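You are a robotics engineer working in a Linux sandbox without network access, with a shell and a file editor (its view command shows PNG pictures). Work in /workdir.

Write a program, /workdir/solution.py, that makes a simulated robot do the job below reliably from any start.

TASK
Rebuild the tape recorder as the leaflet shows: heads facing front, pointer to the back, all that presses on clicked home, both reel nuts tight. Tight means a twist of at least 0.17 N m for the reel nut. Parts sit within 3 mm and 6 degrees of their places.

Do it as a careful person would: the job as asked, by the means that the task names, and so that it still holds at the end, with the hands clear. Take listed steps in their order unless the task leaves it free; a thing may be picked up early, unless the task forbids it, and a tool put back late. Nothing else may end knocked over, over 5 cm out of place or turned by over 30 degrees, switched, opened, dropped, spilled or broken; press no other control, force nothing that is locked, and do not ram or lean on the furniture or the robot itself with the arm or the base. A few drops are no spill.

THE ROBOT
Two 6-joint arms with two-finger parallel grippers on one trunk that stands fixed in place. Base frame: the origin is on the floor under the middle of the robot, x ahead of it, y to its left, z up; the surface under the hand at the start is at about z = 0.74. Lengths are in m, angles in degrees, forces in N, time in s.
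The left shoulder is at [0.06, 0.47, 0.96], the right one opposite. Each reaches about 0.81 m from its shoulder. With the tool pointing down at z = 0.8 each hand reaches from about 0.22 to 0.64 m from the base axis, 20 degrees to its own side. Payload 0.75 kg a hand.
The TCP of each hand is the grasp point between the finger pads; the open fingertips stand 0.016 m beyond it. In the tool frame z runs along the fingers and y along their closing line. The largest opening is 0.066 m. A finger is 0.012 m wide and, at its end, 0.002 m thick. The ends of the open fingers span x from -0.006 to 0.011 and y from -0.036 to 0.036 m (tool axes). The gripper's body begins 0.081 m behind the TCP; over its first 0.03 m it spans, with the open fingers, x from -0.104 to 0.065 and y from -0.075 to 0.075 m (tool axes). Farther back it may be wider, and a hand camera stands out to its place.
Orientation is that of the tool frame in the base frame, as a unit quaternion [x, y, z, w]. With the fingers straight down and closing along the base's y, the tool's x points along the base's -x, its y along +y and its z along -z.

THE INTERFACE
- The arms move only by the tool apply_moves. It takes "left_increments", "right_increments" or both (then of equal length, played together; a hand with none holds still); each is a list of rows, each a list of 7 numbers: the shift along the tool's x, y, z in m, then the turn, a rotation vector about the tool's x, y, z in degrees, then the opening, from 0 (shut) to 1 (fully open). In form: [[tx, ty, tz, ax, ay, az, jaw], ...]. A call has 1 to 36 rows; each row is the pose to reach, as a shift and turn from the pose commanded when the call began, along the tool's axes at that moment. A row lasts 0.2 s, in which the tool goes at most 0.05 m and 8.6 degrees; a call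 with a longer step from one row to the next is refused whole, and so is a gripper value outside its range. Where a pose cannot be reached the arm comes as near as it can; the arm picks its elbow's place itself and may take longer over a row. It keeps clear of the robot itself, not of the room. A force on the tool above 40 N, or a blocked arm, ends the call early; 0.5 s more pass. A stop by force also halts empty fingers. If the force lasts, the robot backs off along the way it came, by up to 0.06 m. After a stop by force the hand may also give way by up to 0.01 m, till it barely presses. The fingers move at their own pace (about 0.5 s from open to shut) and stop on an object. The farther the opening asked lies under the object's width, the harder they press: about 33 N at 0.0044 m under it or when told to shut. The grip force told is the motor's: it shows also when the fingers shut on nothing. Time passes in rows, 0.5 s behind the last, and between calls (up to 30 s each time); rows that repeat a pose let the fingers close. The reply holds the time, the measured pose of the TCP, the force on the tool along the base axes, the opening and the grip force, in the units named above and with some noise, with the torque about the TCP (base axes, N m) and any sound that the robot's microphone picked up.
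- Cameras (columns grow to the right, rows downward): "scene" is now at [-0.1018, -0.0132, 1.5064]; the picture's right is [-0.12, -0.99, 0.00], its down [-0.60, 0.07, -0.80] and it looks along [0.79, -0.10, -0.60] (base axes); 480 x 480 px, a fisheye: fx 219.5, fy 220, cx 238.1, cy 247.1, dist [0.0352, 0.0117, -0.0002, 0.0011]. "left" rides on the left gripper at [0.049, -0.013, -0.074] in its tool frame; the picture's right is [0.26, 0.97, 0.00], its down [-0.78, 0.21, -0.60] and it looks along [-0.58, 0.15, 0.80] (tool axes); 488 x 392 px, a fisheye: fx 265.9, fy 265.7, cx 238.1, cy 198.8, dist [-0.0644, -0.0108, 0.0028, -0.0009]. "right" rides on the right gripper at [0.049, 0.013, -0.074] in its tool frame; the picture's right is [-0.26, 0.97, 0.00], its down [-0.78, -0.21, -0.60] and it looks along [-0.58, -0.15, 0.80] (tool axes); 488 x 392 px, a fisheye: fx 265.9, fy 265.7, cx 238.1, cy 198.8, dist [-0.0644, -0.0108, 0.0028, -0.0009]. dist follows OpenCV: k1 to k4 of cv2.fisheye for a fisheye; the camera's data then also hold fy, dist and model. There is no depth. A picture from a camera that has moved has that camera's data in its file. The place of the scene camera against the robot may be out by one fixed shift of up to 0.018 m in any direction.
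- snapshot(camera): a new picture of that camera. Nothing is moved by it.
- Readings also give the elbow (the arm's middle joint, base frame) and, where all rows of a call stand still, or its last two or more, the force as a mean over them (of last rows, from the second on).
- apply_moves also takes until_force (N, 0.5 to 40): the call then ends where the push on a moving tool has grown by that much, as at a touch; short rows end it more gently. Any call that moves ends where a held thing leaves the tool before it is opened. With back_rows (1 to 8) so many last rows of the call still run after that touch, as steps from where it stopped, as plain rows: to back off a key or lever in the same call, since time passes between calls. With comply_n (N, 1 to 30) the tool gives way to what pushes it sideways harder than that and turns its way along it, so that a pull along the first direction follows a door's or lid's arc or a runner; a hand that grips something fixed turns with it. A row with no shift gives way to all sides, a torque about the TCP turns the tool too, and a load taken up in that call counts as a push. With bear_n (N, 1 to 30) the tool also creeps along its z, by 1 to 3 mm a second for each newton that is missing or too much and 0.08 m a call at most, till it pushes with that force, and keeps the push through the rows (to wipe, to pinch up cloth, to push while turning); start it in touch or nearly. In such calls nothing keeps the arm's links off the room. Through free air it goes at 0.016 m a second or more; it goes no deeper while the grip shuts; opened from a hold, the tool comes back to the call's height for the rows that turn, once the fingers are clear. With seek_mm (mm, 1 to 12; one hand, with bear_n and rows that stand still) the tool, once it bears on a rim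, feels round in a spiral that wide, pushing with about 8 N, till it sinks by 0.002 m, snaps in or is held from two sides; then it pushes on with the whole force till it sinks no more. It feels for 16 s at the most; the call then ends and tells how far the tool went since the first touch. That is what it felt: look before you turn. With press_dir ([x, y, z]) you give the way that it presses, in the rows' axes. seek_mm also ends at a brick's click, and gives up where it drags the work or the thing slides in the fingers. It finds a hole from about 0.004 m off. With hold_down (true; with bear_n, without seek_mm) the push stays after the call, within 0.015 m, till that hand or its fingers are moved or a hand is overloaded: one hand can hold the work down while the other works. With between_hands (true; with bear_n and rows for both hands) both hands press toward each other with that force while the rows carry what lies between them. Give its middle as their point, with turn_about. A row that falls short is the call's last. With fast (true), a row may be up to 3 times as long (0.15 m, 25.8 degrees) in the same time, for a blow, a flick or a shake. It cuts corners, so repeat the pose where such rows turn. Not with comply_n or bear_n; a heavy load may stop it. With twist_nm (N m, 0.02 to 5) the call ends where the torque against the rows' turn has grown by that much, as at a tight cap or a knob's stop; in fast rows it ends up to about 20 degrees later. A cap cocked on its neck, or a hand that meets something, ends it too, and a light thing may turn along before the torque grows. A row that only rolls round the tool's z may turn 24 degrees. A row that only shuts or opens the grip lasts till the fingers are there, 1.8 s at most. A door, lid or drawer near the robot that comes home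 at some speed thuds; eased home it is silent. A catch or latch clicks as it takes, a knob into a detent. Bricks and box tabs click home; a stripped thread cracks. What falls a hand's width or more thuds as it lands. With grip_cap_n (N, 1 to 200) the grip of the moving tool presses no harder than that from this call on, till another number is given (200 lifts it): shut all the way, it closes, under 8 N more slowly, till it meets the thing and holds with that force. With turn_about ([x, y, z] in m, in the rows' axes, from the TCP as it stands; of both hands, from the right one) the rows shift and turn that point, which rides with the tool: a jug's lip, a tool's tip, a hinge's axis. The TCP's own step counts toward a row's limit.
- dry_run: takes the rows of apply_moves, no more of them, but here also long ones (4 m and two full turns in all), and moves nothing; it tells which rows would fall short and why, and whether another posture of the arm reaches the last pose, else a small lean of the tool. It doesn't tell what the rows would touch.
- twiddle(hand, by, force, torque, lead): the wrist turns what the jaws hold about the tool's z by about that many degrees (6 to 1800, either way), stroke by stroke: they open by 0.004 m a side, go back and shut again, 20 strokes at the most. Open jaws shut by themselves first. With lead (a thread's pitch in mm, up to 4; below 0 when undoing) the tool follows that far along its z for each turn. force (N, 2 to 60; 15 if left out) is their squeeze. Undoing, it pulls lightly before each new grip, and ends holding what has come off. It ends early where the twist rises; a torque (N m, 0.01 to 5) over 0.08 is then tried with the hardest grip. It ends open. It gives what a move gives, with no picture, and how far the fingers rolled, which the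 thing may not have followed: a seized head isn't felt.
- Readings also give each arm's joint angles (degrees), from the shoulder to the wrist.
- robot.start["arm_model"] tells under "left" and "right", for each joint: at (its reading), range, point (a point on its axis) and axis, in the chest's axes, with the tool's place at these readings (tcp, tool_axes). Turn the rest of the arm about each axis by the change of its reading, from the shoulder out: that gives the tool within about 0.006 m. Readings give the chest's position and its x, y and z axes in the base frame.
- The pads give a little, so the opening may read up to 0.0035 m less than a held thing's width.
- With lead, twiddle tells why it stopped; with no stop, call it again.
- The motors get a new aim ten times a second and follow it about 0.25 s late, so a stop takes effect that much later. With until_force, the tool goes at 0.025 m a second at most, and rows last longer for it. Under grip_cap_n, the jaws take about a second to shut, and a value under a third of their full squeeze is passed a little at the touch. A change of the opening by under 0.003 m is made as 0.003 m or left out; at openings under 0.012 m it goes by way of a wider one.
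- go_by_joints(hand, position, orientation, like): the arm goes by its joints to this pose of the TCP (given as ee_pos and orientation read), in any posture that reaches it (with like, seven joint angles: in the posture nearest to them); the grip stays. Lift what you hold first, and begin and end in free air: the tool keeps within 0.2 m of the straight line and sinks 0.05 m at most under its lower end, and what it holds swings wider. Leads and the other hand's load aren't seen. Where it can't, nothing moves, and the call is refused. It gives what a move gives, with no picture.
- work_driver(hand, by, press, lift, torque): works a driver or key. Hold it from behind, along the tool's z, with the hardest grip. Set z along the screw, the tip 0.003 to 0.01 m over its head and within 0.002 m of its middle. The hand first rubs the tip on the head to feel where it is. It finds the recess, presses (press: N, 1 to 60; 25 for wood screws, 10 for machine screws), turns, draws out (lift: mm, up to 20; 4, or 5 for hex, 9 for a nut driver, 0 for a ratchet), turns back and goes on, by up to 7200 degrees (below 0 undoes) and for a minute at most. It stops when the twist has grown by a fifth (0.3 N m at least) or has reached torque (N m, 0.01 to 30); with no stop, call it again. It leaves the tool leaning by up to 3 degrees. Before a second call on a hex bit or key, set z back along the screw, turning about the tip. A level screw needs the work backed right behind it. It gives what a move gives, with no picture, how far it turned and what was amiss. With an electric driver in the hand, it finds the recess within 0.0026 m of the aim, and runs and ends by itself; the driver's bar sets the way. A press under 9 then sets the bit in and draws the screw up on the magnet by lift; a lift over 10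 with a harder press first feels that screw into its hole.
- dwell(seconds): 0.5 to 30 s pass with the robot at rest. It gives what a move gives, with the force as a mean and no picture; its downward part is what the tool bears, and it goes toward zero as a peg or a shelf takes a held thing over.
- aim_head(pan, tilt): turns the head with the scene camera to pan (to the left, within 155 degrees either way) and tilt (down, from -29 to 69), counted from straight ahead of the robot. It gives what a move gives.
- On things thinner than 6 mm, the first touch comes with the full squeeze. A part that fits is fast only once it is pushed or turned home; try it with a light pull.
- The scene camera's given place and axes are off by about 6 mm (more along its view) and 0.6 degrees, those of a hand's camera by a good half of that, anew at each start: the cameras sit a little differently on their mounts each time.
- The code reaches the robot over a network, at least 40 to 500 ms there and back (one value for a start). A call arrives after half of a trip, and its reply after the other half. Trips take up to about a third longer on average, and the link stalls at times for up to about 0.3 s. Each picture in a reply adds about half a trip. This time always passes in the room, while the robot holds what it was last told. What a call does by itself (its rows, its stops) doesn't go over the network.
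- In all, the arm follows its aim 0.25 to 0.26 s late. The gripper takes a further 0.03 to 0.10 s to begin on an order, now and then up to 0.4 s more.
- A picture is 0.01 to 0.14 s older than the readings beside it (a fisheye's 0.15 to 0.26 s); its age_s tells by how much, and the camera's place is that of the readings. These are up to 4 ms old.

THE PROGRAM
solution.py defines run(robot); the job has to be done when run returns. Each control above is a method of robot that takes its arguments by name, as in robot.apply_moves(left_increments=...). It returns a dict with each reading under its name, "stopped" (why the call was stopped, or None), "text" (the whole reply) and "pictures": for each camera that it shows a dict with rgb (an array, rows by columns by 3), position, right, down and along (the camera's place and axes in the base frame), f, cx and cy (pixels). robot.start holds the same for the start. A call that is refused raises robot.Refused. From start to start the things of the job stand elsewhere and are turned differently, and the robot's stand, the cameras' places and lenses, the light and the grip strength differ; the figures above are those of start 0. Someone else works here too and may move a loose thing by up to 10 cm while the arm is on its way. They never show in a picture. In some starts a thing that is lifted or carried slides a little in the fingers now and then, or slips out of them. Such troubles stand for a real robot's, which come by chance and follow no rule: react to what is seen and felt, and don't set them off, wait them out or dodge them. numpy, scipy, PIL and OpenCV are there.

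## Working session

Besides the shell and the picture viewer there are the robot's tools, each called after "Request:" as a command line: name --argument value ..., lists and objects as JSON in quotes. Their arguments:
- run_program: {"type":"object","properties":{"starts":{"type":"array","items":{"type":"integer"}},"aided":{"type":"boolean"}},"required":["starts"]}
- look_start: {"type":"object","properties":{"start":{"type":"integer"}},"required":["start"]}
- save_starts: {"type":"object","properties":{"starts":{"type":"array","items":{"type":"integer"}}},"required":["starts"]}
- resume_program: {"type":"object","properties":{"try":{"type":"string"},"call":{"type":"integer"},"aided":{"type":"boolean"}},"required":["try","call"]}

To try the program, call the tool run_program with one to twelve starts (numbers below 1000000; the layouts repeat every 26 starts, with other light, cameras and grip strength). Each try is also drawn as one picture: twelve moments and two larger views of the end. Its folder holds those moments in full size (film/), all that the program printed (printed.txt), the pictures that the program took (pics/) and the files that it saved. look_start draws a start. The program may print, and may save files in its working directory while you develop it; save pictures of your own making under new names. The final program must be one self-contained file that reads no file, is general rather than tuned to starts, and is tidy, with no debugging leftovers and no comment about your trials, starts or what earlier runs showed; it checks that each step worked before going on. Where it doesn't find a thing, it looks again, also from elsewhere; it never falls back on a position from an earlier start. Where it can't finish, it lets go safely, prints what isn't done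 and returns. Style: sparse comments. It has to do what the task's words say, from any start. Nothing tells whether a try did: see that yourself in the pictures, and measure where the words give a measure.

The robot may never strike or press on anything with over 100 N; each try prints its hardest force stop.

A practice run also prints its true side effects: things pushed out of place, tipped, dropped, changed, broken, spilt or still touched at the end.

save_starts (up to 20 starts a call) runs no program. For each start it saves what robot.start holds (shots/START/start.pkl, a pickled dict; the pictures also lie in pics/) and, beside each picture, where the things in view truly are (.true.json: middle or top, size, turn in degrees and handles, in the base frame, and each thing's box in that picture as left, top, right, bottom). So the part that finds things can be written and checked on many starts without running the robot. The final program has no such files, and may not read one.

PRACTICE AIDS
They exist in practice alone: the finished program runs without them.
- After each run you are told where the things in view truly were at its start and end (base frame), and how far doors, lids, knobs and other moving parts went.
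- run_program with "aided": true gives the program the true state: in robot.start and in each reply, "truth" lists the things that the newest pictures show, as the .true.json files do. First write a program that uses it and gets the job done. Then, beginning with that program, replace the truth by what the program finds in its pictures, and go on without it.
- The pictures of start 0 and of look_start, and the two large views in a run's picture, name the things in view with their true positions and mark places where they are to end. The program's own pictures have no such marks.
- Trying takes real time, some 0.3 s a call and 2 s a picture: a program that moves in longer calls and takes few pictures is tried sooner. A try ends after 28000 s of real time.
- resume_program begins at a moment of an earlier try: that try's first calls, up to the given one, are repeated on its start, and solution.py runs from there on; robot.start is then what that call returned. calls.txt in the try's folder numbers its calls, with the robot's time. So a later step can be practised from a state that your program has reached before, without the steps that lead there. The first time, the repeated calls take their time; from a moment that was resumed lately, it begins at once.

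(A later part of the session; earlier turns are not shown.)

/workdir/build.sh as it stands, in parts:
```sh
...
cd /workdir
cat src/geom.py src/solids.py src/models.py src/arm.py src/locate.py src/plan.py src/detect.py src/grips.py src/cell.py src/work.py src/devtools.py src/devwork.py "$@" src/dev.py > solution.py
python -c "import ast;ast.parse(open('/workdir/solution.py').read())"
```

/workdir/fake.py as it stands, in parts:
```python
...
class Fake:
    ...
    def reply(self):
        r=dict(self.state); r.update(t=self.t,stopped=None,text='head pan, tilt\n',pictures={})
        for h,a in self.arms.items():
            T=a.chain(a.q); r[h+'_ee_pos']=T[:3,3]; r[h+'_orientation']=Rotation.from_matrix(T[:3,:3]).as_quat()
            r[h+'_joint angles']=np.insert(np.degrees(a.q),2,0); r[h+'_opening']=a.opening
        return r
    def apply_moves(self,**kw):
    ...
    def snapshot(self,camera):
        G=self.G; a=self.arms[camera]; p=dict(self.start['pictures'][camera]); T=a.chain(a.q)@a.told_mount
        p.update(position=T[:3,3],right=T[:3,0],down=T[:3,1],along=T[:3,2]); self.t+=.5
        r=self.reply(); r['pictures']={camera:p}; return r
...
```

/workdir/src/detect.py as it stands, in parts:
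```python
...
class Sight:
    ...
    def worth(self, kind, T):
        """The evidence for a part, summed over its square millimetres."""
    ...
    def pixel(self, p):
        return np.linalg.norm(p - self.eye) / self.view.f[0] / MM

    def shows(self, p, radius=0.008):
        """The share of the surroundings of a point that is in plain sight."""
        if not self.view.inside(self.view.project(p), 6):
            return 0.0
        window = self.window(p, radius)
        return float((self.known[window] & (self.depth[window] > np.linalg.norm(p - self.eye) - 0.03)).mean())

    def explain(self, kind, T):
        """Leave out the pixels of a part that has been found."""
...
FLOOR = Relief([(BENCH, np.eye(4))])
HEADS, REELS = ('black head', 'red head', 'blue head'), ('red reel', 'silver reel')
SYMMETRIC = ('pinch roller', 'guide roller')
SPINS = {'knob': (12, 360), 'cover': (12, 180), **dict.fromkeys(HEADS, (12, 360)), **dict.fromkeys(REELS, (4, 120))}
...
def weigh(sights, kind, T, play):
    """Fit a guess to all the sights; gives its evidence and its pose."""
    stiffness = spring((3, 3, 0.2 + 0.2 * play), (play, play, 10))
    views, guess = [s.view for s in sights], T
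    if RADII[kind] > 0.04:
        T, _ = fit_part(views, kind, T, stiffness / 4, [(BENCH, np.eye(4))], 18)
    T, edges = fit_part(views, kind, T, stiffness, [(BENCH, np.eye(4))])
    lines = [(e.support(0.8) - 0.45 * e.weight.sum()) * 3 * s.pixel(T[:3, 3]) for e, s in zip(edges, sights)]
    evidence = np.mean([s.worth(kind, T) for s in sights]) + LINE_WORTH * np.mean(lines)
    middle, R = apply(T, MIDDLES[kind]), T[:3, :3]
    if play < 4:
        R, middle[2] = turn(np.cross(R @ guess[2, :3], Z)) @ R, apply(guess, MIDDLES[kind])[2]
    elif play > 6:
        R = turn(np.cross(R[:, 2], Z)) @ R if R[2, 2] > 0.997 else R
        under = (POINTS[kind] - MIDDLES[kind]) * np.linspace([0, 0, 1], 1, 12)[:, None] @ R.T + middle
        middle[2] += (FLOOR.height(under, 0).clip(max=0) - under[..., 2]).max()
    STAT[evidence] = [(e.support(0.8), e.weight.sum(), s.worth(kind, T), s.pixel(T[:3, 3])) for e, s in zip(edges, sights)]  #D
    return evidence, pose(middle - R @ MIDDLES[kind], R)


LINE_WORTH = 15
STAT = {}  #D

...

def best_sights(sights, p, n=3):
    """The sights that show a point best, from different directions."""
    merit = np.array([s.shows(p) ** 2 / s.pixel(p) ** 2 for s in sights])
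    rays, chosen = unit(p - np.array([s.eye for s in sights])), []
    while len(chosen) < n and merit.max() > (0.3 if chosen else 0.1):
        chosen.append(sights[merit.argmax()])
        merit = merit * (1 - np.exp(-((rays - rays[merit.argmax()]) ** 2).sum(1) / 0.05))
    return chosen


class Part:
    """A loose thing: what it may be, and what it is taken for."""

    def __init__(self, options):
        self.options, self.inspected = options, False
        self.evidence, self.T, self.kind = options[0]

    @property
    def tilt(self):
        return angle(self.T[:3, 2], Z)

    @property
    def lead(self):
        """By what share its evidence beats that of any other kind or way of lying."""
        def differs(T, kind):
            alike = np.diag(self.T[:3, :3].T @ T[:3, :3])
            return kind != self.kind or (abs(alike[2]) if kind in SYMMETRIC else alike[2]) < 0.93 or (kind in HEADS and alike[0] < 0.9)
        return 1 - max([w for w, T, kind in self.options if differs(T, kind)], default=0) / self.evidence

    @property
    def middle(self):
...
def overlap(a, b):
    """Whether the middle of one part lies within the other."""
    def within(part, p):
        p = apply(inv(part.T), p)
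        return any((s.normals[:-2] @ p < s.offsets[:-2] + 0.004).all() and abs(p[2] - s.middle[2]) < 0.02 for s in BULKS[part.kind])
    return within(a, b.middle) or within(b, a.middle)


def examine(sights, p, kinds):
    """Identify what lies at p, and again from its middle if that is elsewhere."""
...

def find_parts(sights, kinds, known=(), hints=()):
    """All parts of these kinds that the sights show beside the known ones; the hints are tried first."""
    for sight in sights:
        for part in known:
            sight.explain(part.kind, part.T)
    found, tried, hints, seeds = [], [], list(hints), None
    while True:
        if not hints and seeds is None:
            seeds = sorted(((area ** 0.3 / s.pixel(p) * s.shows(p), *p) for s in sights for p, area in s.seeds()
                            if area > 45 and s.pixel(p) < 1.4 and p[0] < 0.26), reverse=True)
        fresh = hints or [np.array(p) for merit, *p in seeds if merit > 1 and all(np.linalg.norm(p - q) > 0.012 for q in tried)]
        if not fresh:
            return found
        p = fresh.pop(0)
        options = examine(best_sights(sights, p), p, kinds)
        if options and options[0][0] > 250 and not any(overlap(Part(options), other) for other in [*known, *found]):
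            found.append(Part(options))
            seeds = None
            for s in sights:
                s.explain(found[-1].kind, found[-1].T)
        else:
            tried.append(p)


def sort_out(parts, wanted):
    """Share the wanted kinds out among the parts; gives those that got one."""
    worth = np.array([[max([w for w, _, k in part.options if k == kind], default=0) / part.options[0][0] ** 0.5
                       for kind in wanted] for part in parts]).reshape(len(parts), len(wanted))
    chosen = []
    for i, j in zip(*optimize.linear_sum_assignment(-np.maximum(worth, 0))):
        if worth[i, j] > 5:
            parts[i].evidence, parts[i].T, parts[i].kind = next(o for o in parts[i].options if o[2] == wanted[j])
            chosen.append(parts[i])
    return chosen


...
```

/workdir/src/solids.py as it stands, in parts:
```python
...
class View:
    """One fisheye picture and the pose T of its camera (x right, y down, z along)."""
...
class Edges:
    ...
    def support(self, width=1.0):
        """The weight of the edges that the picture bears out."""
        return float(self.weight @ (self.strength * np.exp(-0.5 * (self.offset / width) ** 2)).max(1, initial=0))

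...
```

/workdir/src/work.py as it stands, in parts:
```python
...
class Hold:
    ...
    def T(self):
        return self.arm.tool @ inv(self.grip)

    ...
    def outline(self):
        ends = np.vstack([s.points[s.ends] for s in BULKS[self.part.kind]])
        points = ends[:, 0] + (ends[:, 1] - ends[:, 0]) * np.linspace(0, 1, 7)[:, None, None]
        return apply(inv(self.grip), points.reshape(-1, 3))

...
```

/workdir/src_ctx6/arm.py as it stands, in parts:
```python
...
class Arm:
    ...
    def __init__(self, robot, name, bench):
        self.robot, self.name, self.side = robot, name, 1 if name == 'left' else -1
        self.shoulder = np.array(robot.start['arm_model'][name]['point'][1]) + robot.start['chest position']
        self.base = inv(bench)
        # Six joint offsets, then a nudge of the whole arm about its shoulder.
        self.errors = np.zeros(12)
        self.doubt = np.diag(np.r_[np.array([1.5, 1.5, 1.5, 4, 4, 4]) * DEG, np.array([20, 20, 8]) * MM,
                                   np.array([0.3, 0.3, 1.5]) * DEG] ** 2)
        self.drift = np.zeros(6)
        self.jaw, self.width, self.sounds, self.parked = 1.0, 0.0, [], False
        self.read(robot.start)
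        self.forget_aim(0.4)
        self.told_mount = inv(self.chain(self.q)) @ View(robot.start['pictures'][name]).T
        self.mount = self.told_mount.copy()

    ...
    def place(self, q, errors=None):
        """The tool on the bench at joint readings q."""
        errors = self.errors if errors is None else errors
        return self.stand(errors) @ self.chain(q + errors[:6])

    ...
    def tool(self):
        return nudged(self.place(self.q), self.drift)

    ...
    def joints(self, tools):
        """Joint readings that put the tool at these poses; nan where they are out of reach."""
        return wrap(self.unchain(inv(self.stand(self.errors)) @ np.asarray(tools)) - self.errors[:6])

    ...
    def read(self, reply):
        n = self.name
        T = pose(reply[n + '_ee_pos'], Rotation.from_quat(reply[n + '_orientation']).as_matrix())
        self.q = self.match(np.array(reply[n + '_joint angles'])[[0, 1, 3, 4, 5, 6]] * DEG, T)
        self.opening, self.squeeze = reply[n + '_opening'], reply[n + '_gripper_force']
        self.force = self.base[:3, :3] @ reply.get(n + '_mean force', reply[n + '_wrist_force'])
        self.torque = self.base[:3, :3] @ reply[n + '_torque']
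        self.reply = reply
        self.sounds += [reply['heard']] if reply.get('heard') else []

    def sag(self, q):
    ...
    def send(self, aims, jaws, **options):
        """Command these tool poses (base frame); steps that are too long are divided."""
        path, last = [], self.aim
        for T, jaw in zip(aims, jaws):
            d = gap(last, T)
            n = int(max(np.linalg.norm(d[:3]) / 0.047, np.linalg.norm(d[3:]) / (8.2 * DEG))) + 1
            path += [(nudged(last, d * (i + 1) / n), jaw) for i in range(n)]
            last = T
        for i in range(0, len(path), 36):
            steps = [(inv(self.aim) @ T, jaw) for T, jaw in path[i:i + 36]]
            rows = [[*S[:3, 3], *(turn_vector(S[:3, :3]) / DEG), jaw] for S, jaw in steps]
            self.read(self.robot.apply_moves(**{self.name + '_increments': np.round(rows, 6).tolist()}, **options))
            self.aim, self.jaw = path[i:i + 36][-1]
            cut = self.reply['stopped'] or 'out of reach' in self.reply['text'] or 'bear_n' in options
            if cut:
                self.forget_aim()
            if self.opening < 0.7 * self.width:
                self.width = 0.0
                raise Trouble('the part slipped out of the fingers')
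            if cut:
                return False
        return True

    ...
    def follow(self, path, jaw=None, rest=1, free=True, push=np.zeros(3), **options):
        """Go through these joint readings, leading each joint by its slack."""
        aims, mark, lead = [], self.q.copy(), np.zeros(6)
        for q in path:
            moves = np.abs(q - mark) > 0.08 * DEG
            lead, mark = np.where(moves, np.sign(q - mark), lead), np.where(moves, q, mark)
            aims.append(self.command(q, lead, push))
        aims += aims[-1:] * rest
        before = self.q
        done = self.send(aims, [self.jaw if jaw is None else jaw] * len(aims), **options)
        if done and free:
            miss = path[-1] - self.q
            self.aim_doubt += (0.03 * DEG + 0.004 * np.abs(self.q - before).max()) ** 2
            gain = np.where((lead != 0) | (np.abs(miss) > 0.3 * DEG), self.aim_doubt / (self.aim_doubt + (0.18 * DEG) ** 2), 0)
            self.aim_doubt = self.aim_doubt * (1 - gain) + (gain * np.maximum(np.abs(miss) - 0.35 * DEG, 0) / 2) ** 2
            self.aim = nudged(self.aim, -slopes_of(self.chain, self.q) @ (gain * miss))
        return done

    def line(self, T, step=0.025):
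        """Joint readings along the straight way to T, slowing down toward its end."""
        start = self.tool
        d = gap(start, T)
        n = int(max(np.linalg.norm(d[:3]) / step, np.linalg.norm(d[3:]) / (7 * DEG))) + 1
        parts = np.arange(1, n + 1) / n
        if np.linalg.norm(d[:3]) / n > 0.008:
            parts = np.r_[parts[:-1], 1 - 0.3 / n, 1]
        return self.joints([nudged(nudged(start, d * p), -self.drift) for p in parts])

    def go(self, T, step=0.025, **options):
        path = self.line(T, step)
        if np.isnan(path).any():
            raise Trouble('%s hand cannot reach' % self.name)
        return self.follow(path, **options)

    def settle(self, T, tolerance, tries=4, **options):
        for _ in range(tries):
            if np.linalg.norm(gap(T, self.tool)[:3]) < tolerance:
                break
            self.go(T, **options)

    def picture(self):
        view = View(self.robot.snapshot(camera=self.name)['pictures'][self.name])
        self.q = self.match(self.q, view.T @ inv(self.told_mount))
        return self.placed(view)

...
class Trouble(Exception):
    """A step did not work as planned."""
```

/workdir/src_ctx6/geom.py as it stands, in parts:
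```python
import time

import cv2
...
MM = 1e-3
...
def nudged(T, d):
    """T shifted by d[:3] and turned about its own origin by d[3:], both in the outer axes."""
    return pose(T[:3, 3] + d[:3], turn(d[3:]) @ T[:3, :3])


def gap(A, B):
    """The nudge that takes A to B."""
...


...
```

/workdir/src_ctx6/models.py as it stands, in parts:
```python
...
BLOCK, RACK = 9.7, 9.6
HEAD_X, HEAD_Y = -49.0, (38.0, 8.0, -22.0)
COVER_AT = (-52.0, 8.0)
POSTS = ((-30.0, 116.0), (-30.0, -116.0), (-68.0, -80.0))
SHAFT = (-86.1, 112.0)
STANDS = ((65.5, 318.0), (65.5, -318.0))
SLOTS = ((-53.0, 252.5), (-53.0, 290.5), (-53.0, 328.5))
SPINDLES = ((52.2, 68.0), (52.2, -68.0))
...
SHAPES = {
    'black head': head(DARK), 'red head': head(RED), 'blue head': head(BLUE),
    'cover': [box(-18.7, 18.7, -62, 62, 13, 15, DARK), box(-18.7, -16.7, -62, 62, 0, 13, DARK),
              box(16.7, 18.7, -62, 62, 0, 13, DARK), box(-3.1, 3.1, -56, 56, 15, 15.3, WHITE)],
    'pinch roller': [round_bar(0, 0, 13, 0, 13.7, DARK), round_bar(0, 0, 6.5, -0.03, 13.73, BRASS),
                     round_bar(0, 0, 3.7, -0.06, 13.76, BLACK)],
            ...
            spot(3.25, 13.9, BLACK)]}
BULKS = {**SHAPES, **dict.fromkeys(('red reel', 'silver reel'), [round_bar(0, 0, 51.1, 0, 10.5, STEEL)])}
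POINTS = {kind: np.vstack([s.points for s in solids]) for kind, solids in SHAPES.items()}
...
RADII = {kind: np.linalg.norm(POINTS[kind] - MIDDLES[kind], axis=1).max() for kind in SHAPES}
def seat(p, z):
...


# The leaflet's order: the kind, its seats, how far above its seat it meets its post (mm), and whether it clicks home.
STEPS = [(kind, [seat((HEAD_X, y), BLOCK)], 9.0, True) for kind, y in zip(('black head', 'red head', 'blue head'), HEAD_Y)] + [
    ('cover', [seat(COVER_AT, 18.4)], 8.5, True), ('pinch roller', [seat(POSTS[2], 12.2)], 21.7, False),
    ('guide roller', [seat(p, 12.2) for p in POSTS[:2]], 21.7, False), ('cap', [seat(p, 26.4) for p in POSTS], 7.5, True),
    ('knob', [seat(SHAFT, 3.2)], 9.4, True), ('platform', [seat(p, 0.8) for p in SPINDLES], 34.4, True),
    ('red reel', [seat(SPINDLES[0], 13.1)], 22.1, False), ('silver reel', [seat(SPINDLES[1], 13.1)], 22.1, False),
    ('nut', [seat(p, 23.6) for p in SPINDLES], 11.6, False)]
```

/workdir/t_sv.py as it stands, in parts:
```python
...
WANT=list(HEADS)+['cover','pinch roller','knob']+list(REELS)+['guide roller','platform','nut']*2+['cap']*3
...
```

```bash
cd /workdir && cp -r src src_ctx7 && python - <<'EOF'
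import re
def sub(path, old, new, count=1):
    s = open(path).read()
    assert s.count(old) >= 1, (path, old)
    open(path, 'w').write(s.replace(old, new, count))

# models
s = open('src/models.py').read()
i = s.index("# The leaflet's order")
s = s[:i] + '''# The leaflet's order: the kind, its seats, how far above its seat it meets its post (mm), and whether it clicks home.
STEPS = [(kind, [seat((HEAD_X, y), BLOCK)], 9.0, True) for kind, y in zip(HEADS, HEAD_Y)] + [
    ('cover', [seat(COVER_AT, 17.7)], 9.2, True),
    ('pinch roller', [seat(POSTS[2], 12.2)], 21.7, False),
    ('guide roller', [seat(p, 12.2) for p in POSTS[:2]], 21.7, False),
    ('cap', [seat(p, 26.4) for p in POSTS], 7.5, True),
    ('knob', [seat(SHAFT, 3.2)], 9.4, True),
    ('platform', [seat(p, 1.3) for p in SPINDLES], 33.9, False),
    ('red reel', [seat(SPINDLES[0], 13.4)], 21.8, False),
    ('silver reel', [seat(SPINDLES[1], 13.4)], 21.8, False),
    ('nut', [seat(p, 30.7) for p in SPINDLES], 4.5, False)]
# A nut's seat is the start of its thread.
THREAD, PITCH = 6 * MM, 1 * MM
'''
s = s.replace("BULKS = {**SHAPES, **dict.fromkeys(('red reel', 'silver reel'), [", "HEADS, REELS = ('black head', 'red head', 'blue head'), ('red reel', 'silver reel')\nBULKS = {**SHAPES, **dict.fromkeys(REELS, [")
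open('src/models.py', 'w').write(s)
sub('src/detect.py', "HEADS, REELS = ('black head', 'red head', 'blue head'), ('red reel', 'silver reel')\n", "")

# arm
sub('src/arm.py', """            self.read(self.robot.apply_moves(**{self.name + '_increments': np.round(rows, 6).tolist()}, **options))
""", """            try:
                self.read(self.robot.apply_moves(**{self.name + '_increments': np.round(rows, 6).tolist()}, **options))
            except self.robot.Refused as refusal:
                raise Trouble('a move was refused (%s)' % refusal)
""")
sub('src/arm.py', " or 'out of reach' in self.reply['text'] or 'bear_n' in options", " or 'out of reach' in self.reply['text']")
sub('src/arm.py', "raise Trouble('the part slipped out of the fingers')", "raise Slip('the part slipped out of the fingers')")
sub('src/arm.py', """        self.sounds += [reply['heard']] if reply.get('heard') else []
""", """        self.listen(reply)

    def listen(self, reply):
        self.clicked |= 'snap' in str(reply.get('heard'))
""")
sub('src/arm.py', "self.jaw, self.width, self.sounds, self.parked = 1.0, 0.0, [], False", "self.jaw, self.width, self.clicked, self.parked = 1.0, 0.0, False, False")
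sub('src/arm.py', """        view = View(self.robot.snapshot(camera=self.name)['pictures'][self.name])
""", """        reply = self.robot.snapshot(camera=self.name)
        self.listen(reply)
        view = View(reply['pictures'][self.name])
""")
sub('src/arm.py', """        aims, mark, lead = [], self.q.copy(), np.zeros(6)
""", """        if np.isnan(path).any():
            raise Trouble('the %s hand cannot reach its goal' % self.name)
        aims, mark, lead = [], self.q.copy(), np.zeros(6)
""")
sub('src/arm.py', """        return self.joints([nudged(nudged(start, d * p), -self.drift) for p in parts])

    def go(self, T, step=0.025, **options):
        path = self.line(T, step)
        if np.isnan(path).any():
            raise Trouble('%s hand cannot reach' % self.name)
        return self.follow(path, **options)
""", """        return self.through([nudged(start, d * p) for p in parts])

    def through(self, tools):
        """Joint readings for tool poses near the place of the last picture."""
        return self.joints([nudged(T, -self.drift) for T in tools])

    def go(self, T, step=0.025, **options):
        return self.follow(self.line(T, step), **options)

    def miss(self, T):
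        return np.linalg.norm(T[:3, 3] - self.tool[:3, 3])
""")
sub('src/arm.py', "            if np.linalg.norm(gap(T, self.tool)[:3]) < tolerance:\n", "            if self.miss(T) < tolerance:\n")
s = open('src/arm.py').read()
s += '''

class Slip(Trouble):
    """The fingers have lost their part."""
'''
open('src/arm.py', 'w').write(s)

# detect
sub('src/detect.py', """    evidence = np.mean([s.worth(kind, T) for s in sights]) + LINE_WORTH * np.mean(lines)
""", """    evidence = np.mean([s.worth(kind, T) for s in sights]) + 15 * np.mean(lines)
    # Shadows and stains have no sharp outline.
    share = sum(e.support(0.8) for e in edges) / (sum(e.weight.sum() for e in edges) + 1e-9)
    evidence = min(evidence, evidence * np.clip((share - 0.22) / 0.1, 0, 1))
""")
sub('src/detect.py', "LINE_WORTH = 15\n", "")
sub('src/detect.py', "def best_sights(sights, p, n=3):", "def best_sights(sights, p, n=4):")
s = open('src/detect.py').read()
i, j = s.index('def find_parts('), s.index('def sort_out(')
s = s[:i] + '''def find_parts(sights, wanted, known, hints, admits):
    """The wanted parts that the sights show beside the known ones, at the hints or at any other admitted place."""
    for sight in sights:
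        for part in known:
            sight.explain(part.kind, part.T)
    found, tried, hints, seeds = [], [], list(hints), None
    while True:
        kinds = Counter(wanted) if hints else Counter(wanted) - Counter(part.kind for part in known)
        if not hints and len(sort_out(known + found, wanted)) == len(wanted):
            return found
        if not hints and seeds is None:
            seeds = sorted(((area ** 0.3 / s.pixel(p) * s.shows(p), *p) for s in sights for p, area in s.seeds()
                            if area > 45 and s.pixel(p) < 1.4 and p[0] < 0.26 and admits(p)), reverse=True)
        fresh = hints or [np.array(p) for merit, *p in seeds if merit > 1 and all(np.linalg.norm(p - q) > 0.012 for q in tried)]
        if not fresh:
            return found
        p = fresh.pop(0)
        options = examine(best_sights(sights, p), p, sorted(kinds))
        part = options and Part(options)
        if part and part.plausible and admits(part.middle) and not any(overlap(part, other) for other in known + found):
            found.append(part)
            seeds = None
            for s in sights:
                s.explain(part.kind, part.T)
        else:
            tried.append(p)


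''' + s[j:]
s = s.replace('''    @property
    def lead(self):''', '''    @property
    def plausible(self):
        return self.evidence > 250 + 0.8 * (RADII[self.kind] / MM) ** 2

    @property
    def lead(self):''')
open('src/detect.py', 'w').write(s)
sub('src/geom.py', "import time\n", "from collections import Counter\n")
EOF
cat t_sv.py; grep -n "time\." src/*.py | head
```

```text
from t_id import *
LEAF=pickle.load(open('leaf.pkl','rb'))
WANT=list(HEADS)+['cover','pinch roller','knob']+list(REELS)+['guide roller','platform','nut']*2+['cap']*3
ims=[];lab=[]
for s in map(int,sys.argv[1:]):
    A=noted((9,s))[:16]; V=[v for v in A if v.info['support']>.5]; O=origin(s)
    tr=[]
    for v in A:
        for t in v.truth:
            if t['name'] in NAME and not any(u['name']==t['name'] and np.linalg.norm(np.array(u['centre'])-t['centre'])<.01 for u in tr): tr.append(t)
    t0=time.time(); S=[Sight(v,[(LEAFLET,LEAF[s])]) for v in V]; t1=time.time()
    P=find_parts(S,list(SHAPES),hints=[np.array([*p,16])*MM for p in STANDS+SLOTS]); C=sort_out(P,WANT)
    print('start',s,'truth',len(tr),'found',len(P),'kept',len(C),'%.0f+%.0fs'%(t1-t0,time.time()-t1))
    used=set()
    for p in P:
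        loc=apply(p.T,(POINTS[p.kind].min(0)+POINTS[p.kind].max(0))/2)
        i=min(range(len(tr)),key=lambda i:np.linalg.norm(np.array(tr[i]['centre'])-O-loc)); t=tr[i]; e=(loc-np.array(t['centre'])+O)/MM
        tilt=angle(p.T[:3,2],Z)/DEG; ok=NAME[t['name']]==p.kind and abs(tilt-t['tilt'])<10 and np.abs(e).max()<3.5
        if t['tilt']<10 and p.kind in SPINS:
            span=SPINS[p.kind][1]; dy=(turn_vector(p.T[:3,:3])[2]/DEG-t['yaw']-(210 if p.kind=='red reel' else 90)+span/2)%span-span/2; ok&=abs(dy)<8
        else: dy=0
        if np.abs(e).max()<12: used.add(i)
        if not ok or p not in C:
            print('   ','kept' if p in C else 'DROP',p.kind,'t%d'%tilt,(loc/MM).round(),'is',NAME[t['name']],t['tilt'],e.round(1),'dy %d'%dy,[(k[:5],int(w)) for w,_,k in p.options[:3]])
            for b in best_sights(S,p.middle,2): ims.append(outline(b.view,p.kind,p.T,p.middle,max(.024,RADII[p.kind]*1.3))); lab.append('%d %s'%(s,p.kind))
    for i,t in enumerate(tr):
        if i not in used:
            p=np.array(t['centre'])-O; print('    MISSED',t['name'],(p/MM).round(),t['tilt'],[round(b.shows(p),1) for b in best_sights(S,p)])
            for b in best_sights(S,p,2): ims.append(crop(b.view,p,.03,128)[0]); lab.append('%d miss'%s)
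if ims: mont(ims,12,'v/a%s.png'%sys.argv[1],1,lab)
src/dev.py:57:    t0, c0 = _time.time(), _time.process_time()
src/dev.py:64:    print('real %.0f cpu %.0f calls %d' % (_time.time() - t0, _time.process_time() - c0, DEV.n))  File "<stdin>", line 61
    """, """        return self.through([nudged(start, d * p) for p in parts])
         ^^^^^^^^^^^^^^^^^^^^^^^^^^^^^^^^^^^^^^^^^^^^^^^^^^^^^^^^^^^^^^^^^^^^^
SyntaxError: invalid syntax. Perhaps you forgot a comma?
```

```bash
cd /workdir && cat > ed.py <<'EOF'
def sub(path, old, new, count=1):
    s = open(path).read()
    assert s.count(old) >= 1, (path, old)
    open(path, 'w').write(s.replace(old, new, count))
def between(path, a, b, new):
    s = open(path).read()
    i = s.index(a); j = s.index(b, i) if b else len(s)
    open(path, 'w').write(s[:i] + new + s[j:])
EOF
python - <<'EOF'
from ed import *
between('src/models.py', "# The leaflet's order", None, '''# The leaflet's order: the kind, its seats, how far above its seat it meets its post (mm), and whether it clicks home.
STEPS = [(kind, [seat((HEAD_X, y), BLOCK)], 9.0, True) for kind, y in zip(HEADS, HEAD_Y)] + [
    ('cover', [seat(COVER_AT, 17.7)], 9.2, True),
    ('pinch roller', [seat(POSTS[2], 12.2)], 21.7, False),
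    ('guide roller', [seat(p, 12.2) for p in POSTS[:2]], 21.7, False),
    ('cap', [seat(p, 26.4) for p in POSTS], 7.5, True),
    ('knob', [seat(SHAFT, 3.2)], 9.4, True),
    ('platform', [seat(p, 1.3) for p in SPINDLES], 33.9, False),
    ('red reel', [seat(SPINDLES[0], 13.4)], 21.8, False),
    ('silver reel', [seat(SPINDLES[1], 13.4)], 21.8, False),
    ('nut', [seat(p, 30.7) for p in SPINDLES], 4.5, False)]
# A nut's seat is the start of its thread.
THREAD, PITCH = 6 * MM, 1 * MM
''')
sub('src/models.py', "BULKS = {**SHAPES, **dict.fromkeys(('red reel', 'silver reel'), [", "HEADS, REELS = ('black head', 'red head', 'blue head'), ('red reel', 'silver reel')\nBULKS = {**SHAPES, **dict.fromkeys(REELS, [")
sub('src/detect.py', "HEADS, REELS = ('black head', 'red head', 'blue head'), ('red reel', 'silver reel')\n", "")

sub('src/arm.py', '''            self.read(self.robot.apply_moves(**{self.name + '_increments': np.round(rows, 6).tolist()}, **options))
''', '''            try:
                self.read(self.robot.apply_moves(**{self.name + '_increments': np.round(rows, 6).tolist()}, **options))
            except self.robot.Refused as refusal:
                raise Trouble('a move was refused (%s)' % refusal)
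''')
sub('src/arm.py', " or 'out of reach' in self.reply['text'] or 'bear_n' in options", " or 'out of reach' in self.reply['text']")
sub('src/arm.py', "raise Trouble('the part slipped out of the fingers')", "raise Slip('the part slipped out of the fingers')")
sub('src/arm.py', '''        self.sounds += [reply['heard']] if reply.get('heard') else []
''', '''        self.listen(reply)

    def listen(self, reply):
        self.clicked |= 'snap' in str(reply.get('heard'))
''')
sub('src/arm.py', "self.jaw, self.width, self.sounds, self.parked = 1.0, 0.0, [], False", "self.jaw, self.width, self.clicked, self.parked = 1.0, 0.0, False, False")
sub('src/arm.py', '''        view = View(self.robot.snapshot(camera=self.name)['pictures'][self.name])
''', '''        reply = self.robot.snapshot(camera=self.name)
        self.listen(reply)
        view = View(reply['pictures'][self.name])
''')
sub('src/arm.py', '''        aims, mark, lead = [], self.q.copy(), np.zeros(6)
''', '''        if np.isnan(path).any():
            raise Trouble('the %s hand cannot reach its goal' % self.name)
        aims, mark, lead = [], self.q.copy(), np.zeros(6)
''')
between('src/arm.py', "        return self.joints([nudged(nudged(start, d * p), -self.drift) for p in parts])", "    def settle(", '''        return self.through([nudged(start, d * p) for p in parts])

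    def through(self, tools):
        """Joint readings for tool poses near the place of the last picture."""
        return self.joints([nudged(T, -self.drift) for T in tools])

    def go(self, T, step=0.025, **options):
        return self.follow(self.line(T, step), **options)

    def miss(self, T):
        return np.linalg.norm(T[:3, 3] - self.tool[:3, 3])

''')
sub('src/arm.py', "            if np.linalg.norm(gap(T, self.tool)[:3]) < tolerance:\n", "            if self.miss(T) < tolerance:\n")
open('src/arm.py', 'a').write('''

class Slip(Trouble):
    """The fingers have lost their part."""
''')

sub('src/detect.py', '''    evidence = np.mean([s.worth(kind, T) for s in sights]) + LINE_WORTH * np.mean(lines)
''', '''    evidence = np.mean([s.worth(kind, T) for s in sights]) + 15 * np.mean(lines)
    # Shadows and stains have no sharp outline.
    share = sum(e.support(0.8) for e in edges) / (sum(e.weight.sum() for e in edges) + 1e-9)
    evidence = min(evidence, evidence * np.clip((share - 0.22) / 0.1, 0, 1))
''')
sub('src/detect.py', "LINE_WORTH = 15\n", "")
sub('src/detect.py', "def best_sights(sights, p, n=3):", "def best_sights(sights, p, n=4):")
between('src/detect.py', 'def find_parts(', 'def sort_out(', '''def find_parts(sights, wanted, known, hints, admits):
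    """The wanted parts that the sights show beside the known ones, at the hints or at any other admitted place."""
    for sight in sights:
        for part in known:
            sight.explain(part.kind, part.T)
    found, tried, hints, seeds = [], [], list(hints), None
    missing = Counter(wanted) - Counter(part.kind for part in known)
    while hints or missing and (not known or Counter(wanted) - Counter(part.kind for part in known + found)):
        if not hints and seeds is None:
            seeds = sorted(((area ** 0.3 / s.pixel(p) * s.shows(p), *p) for s in sights for p, area in s.seeds()
                            if area > 45 and s.pixel(p) < 1.4 and p[0] < 0.26 and admits(p)), reverse=True)
        kinds = sorted(set(wanted if hints else missing))
        fresh = hints or [np.array(p) for merit, *p in seeds if merit > 1 and all(np.linalg.norm(p - q) > 0.012 for q in tried)]
        if not fresh:
            break
        p = fresh.pop(0)
        options = examine(best_sights(sights, p), p, kinds)
        part = options and Part(options)
        if part and part.plausible and admits(part.middle) and not any(overlap(part, other) for other in known + found):
            found.append(part)
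            seeds = None
            for s in sights:
                s.explain(part.kind, part.T)
        else:
            tried.append(p)
    return found


''')
sub('src/detect.py', '''    @property
    def lead(self):''', '''    @property
    def plausible(self):
        return self.evidence > 250 + 0.8 * (RADII[self.kind] / MM) ** 2

    @property
    def lead(self):''')
sub('src/geom.py', "import time\n", "from collections import Counter\n")
sub('t_sv.py', "P=find_parts(S,list(SHAPES),hints=[np.array([*p,16])*MM for p in STANDS+SLOTS])", "P=find_parts(S,WANT,[],[np.array([*p,16])*MM for p in STANDS+SLOTS],lambda p:True)")
EOF
time timeout 550 bash rsv.sh 2>&1 | cut -c1-200 | head -50
```

```text
Traceback (most recent call last):
  File "/workdir/t_sv.py", line 11, in <module>
    t0=time.time(); S=[Sight(v,[(LEAFLET,LEAF[s])]) for v in V]; t1=time.time()
       ^^^^
NameError: name 'time' is not defined. Did you forget to import 'time'?
Traceback (most recent call last):
  File "/workdir/t_sv.py", line 11, in <module>
    t0=time.time(); S=[Sight(v,[(LEAFLET,LEAF[s])]) for v in V]; t1=time.time()
       ^^^^
NameError: name 'time' is not defined. Did you forget to import 'time'?
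Traceback (most recent call last):
  File "<string>", line 4, in <module>
    cv2.imwrite('v/a.png',np.vstack(L)[...,::-1])
                          ~~~~~~~~~^^^
ValueError: need at least one array to concatenate
real	0m0.629s
user	0m0.764s
sys	0m0.217s
```

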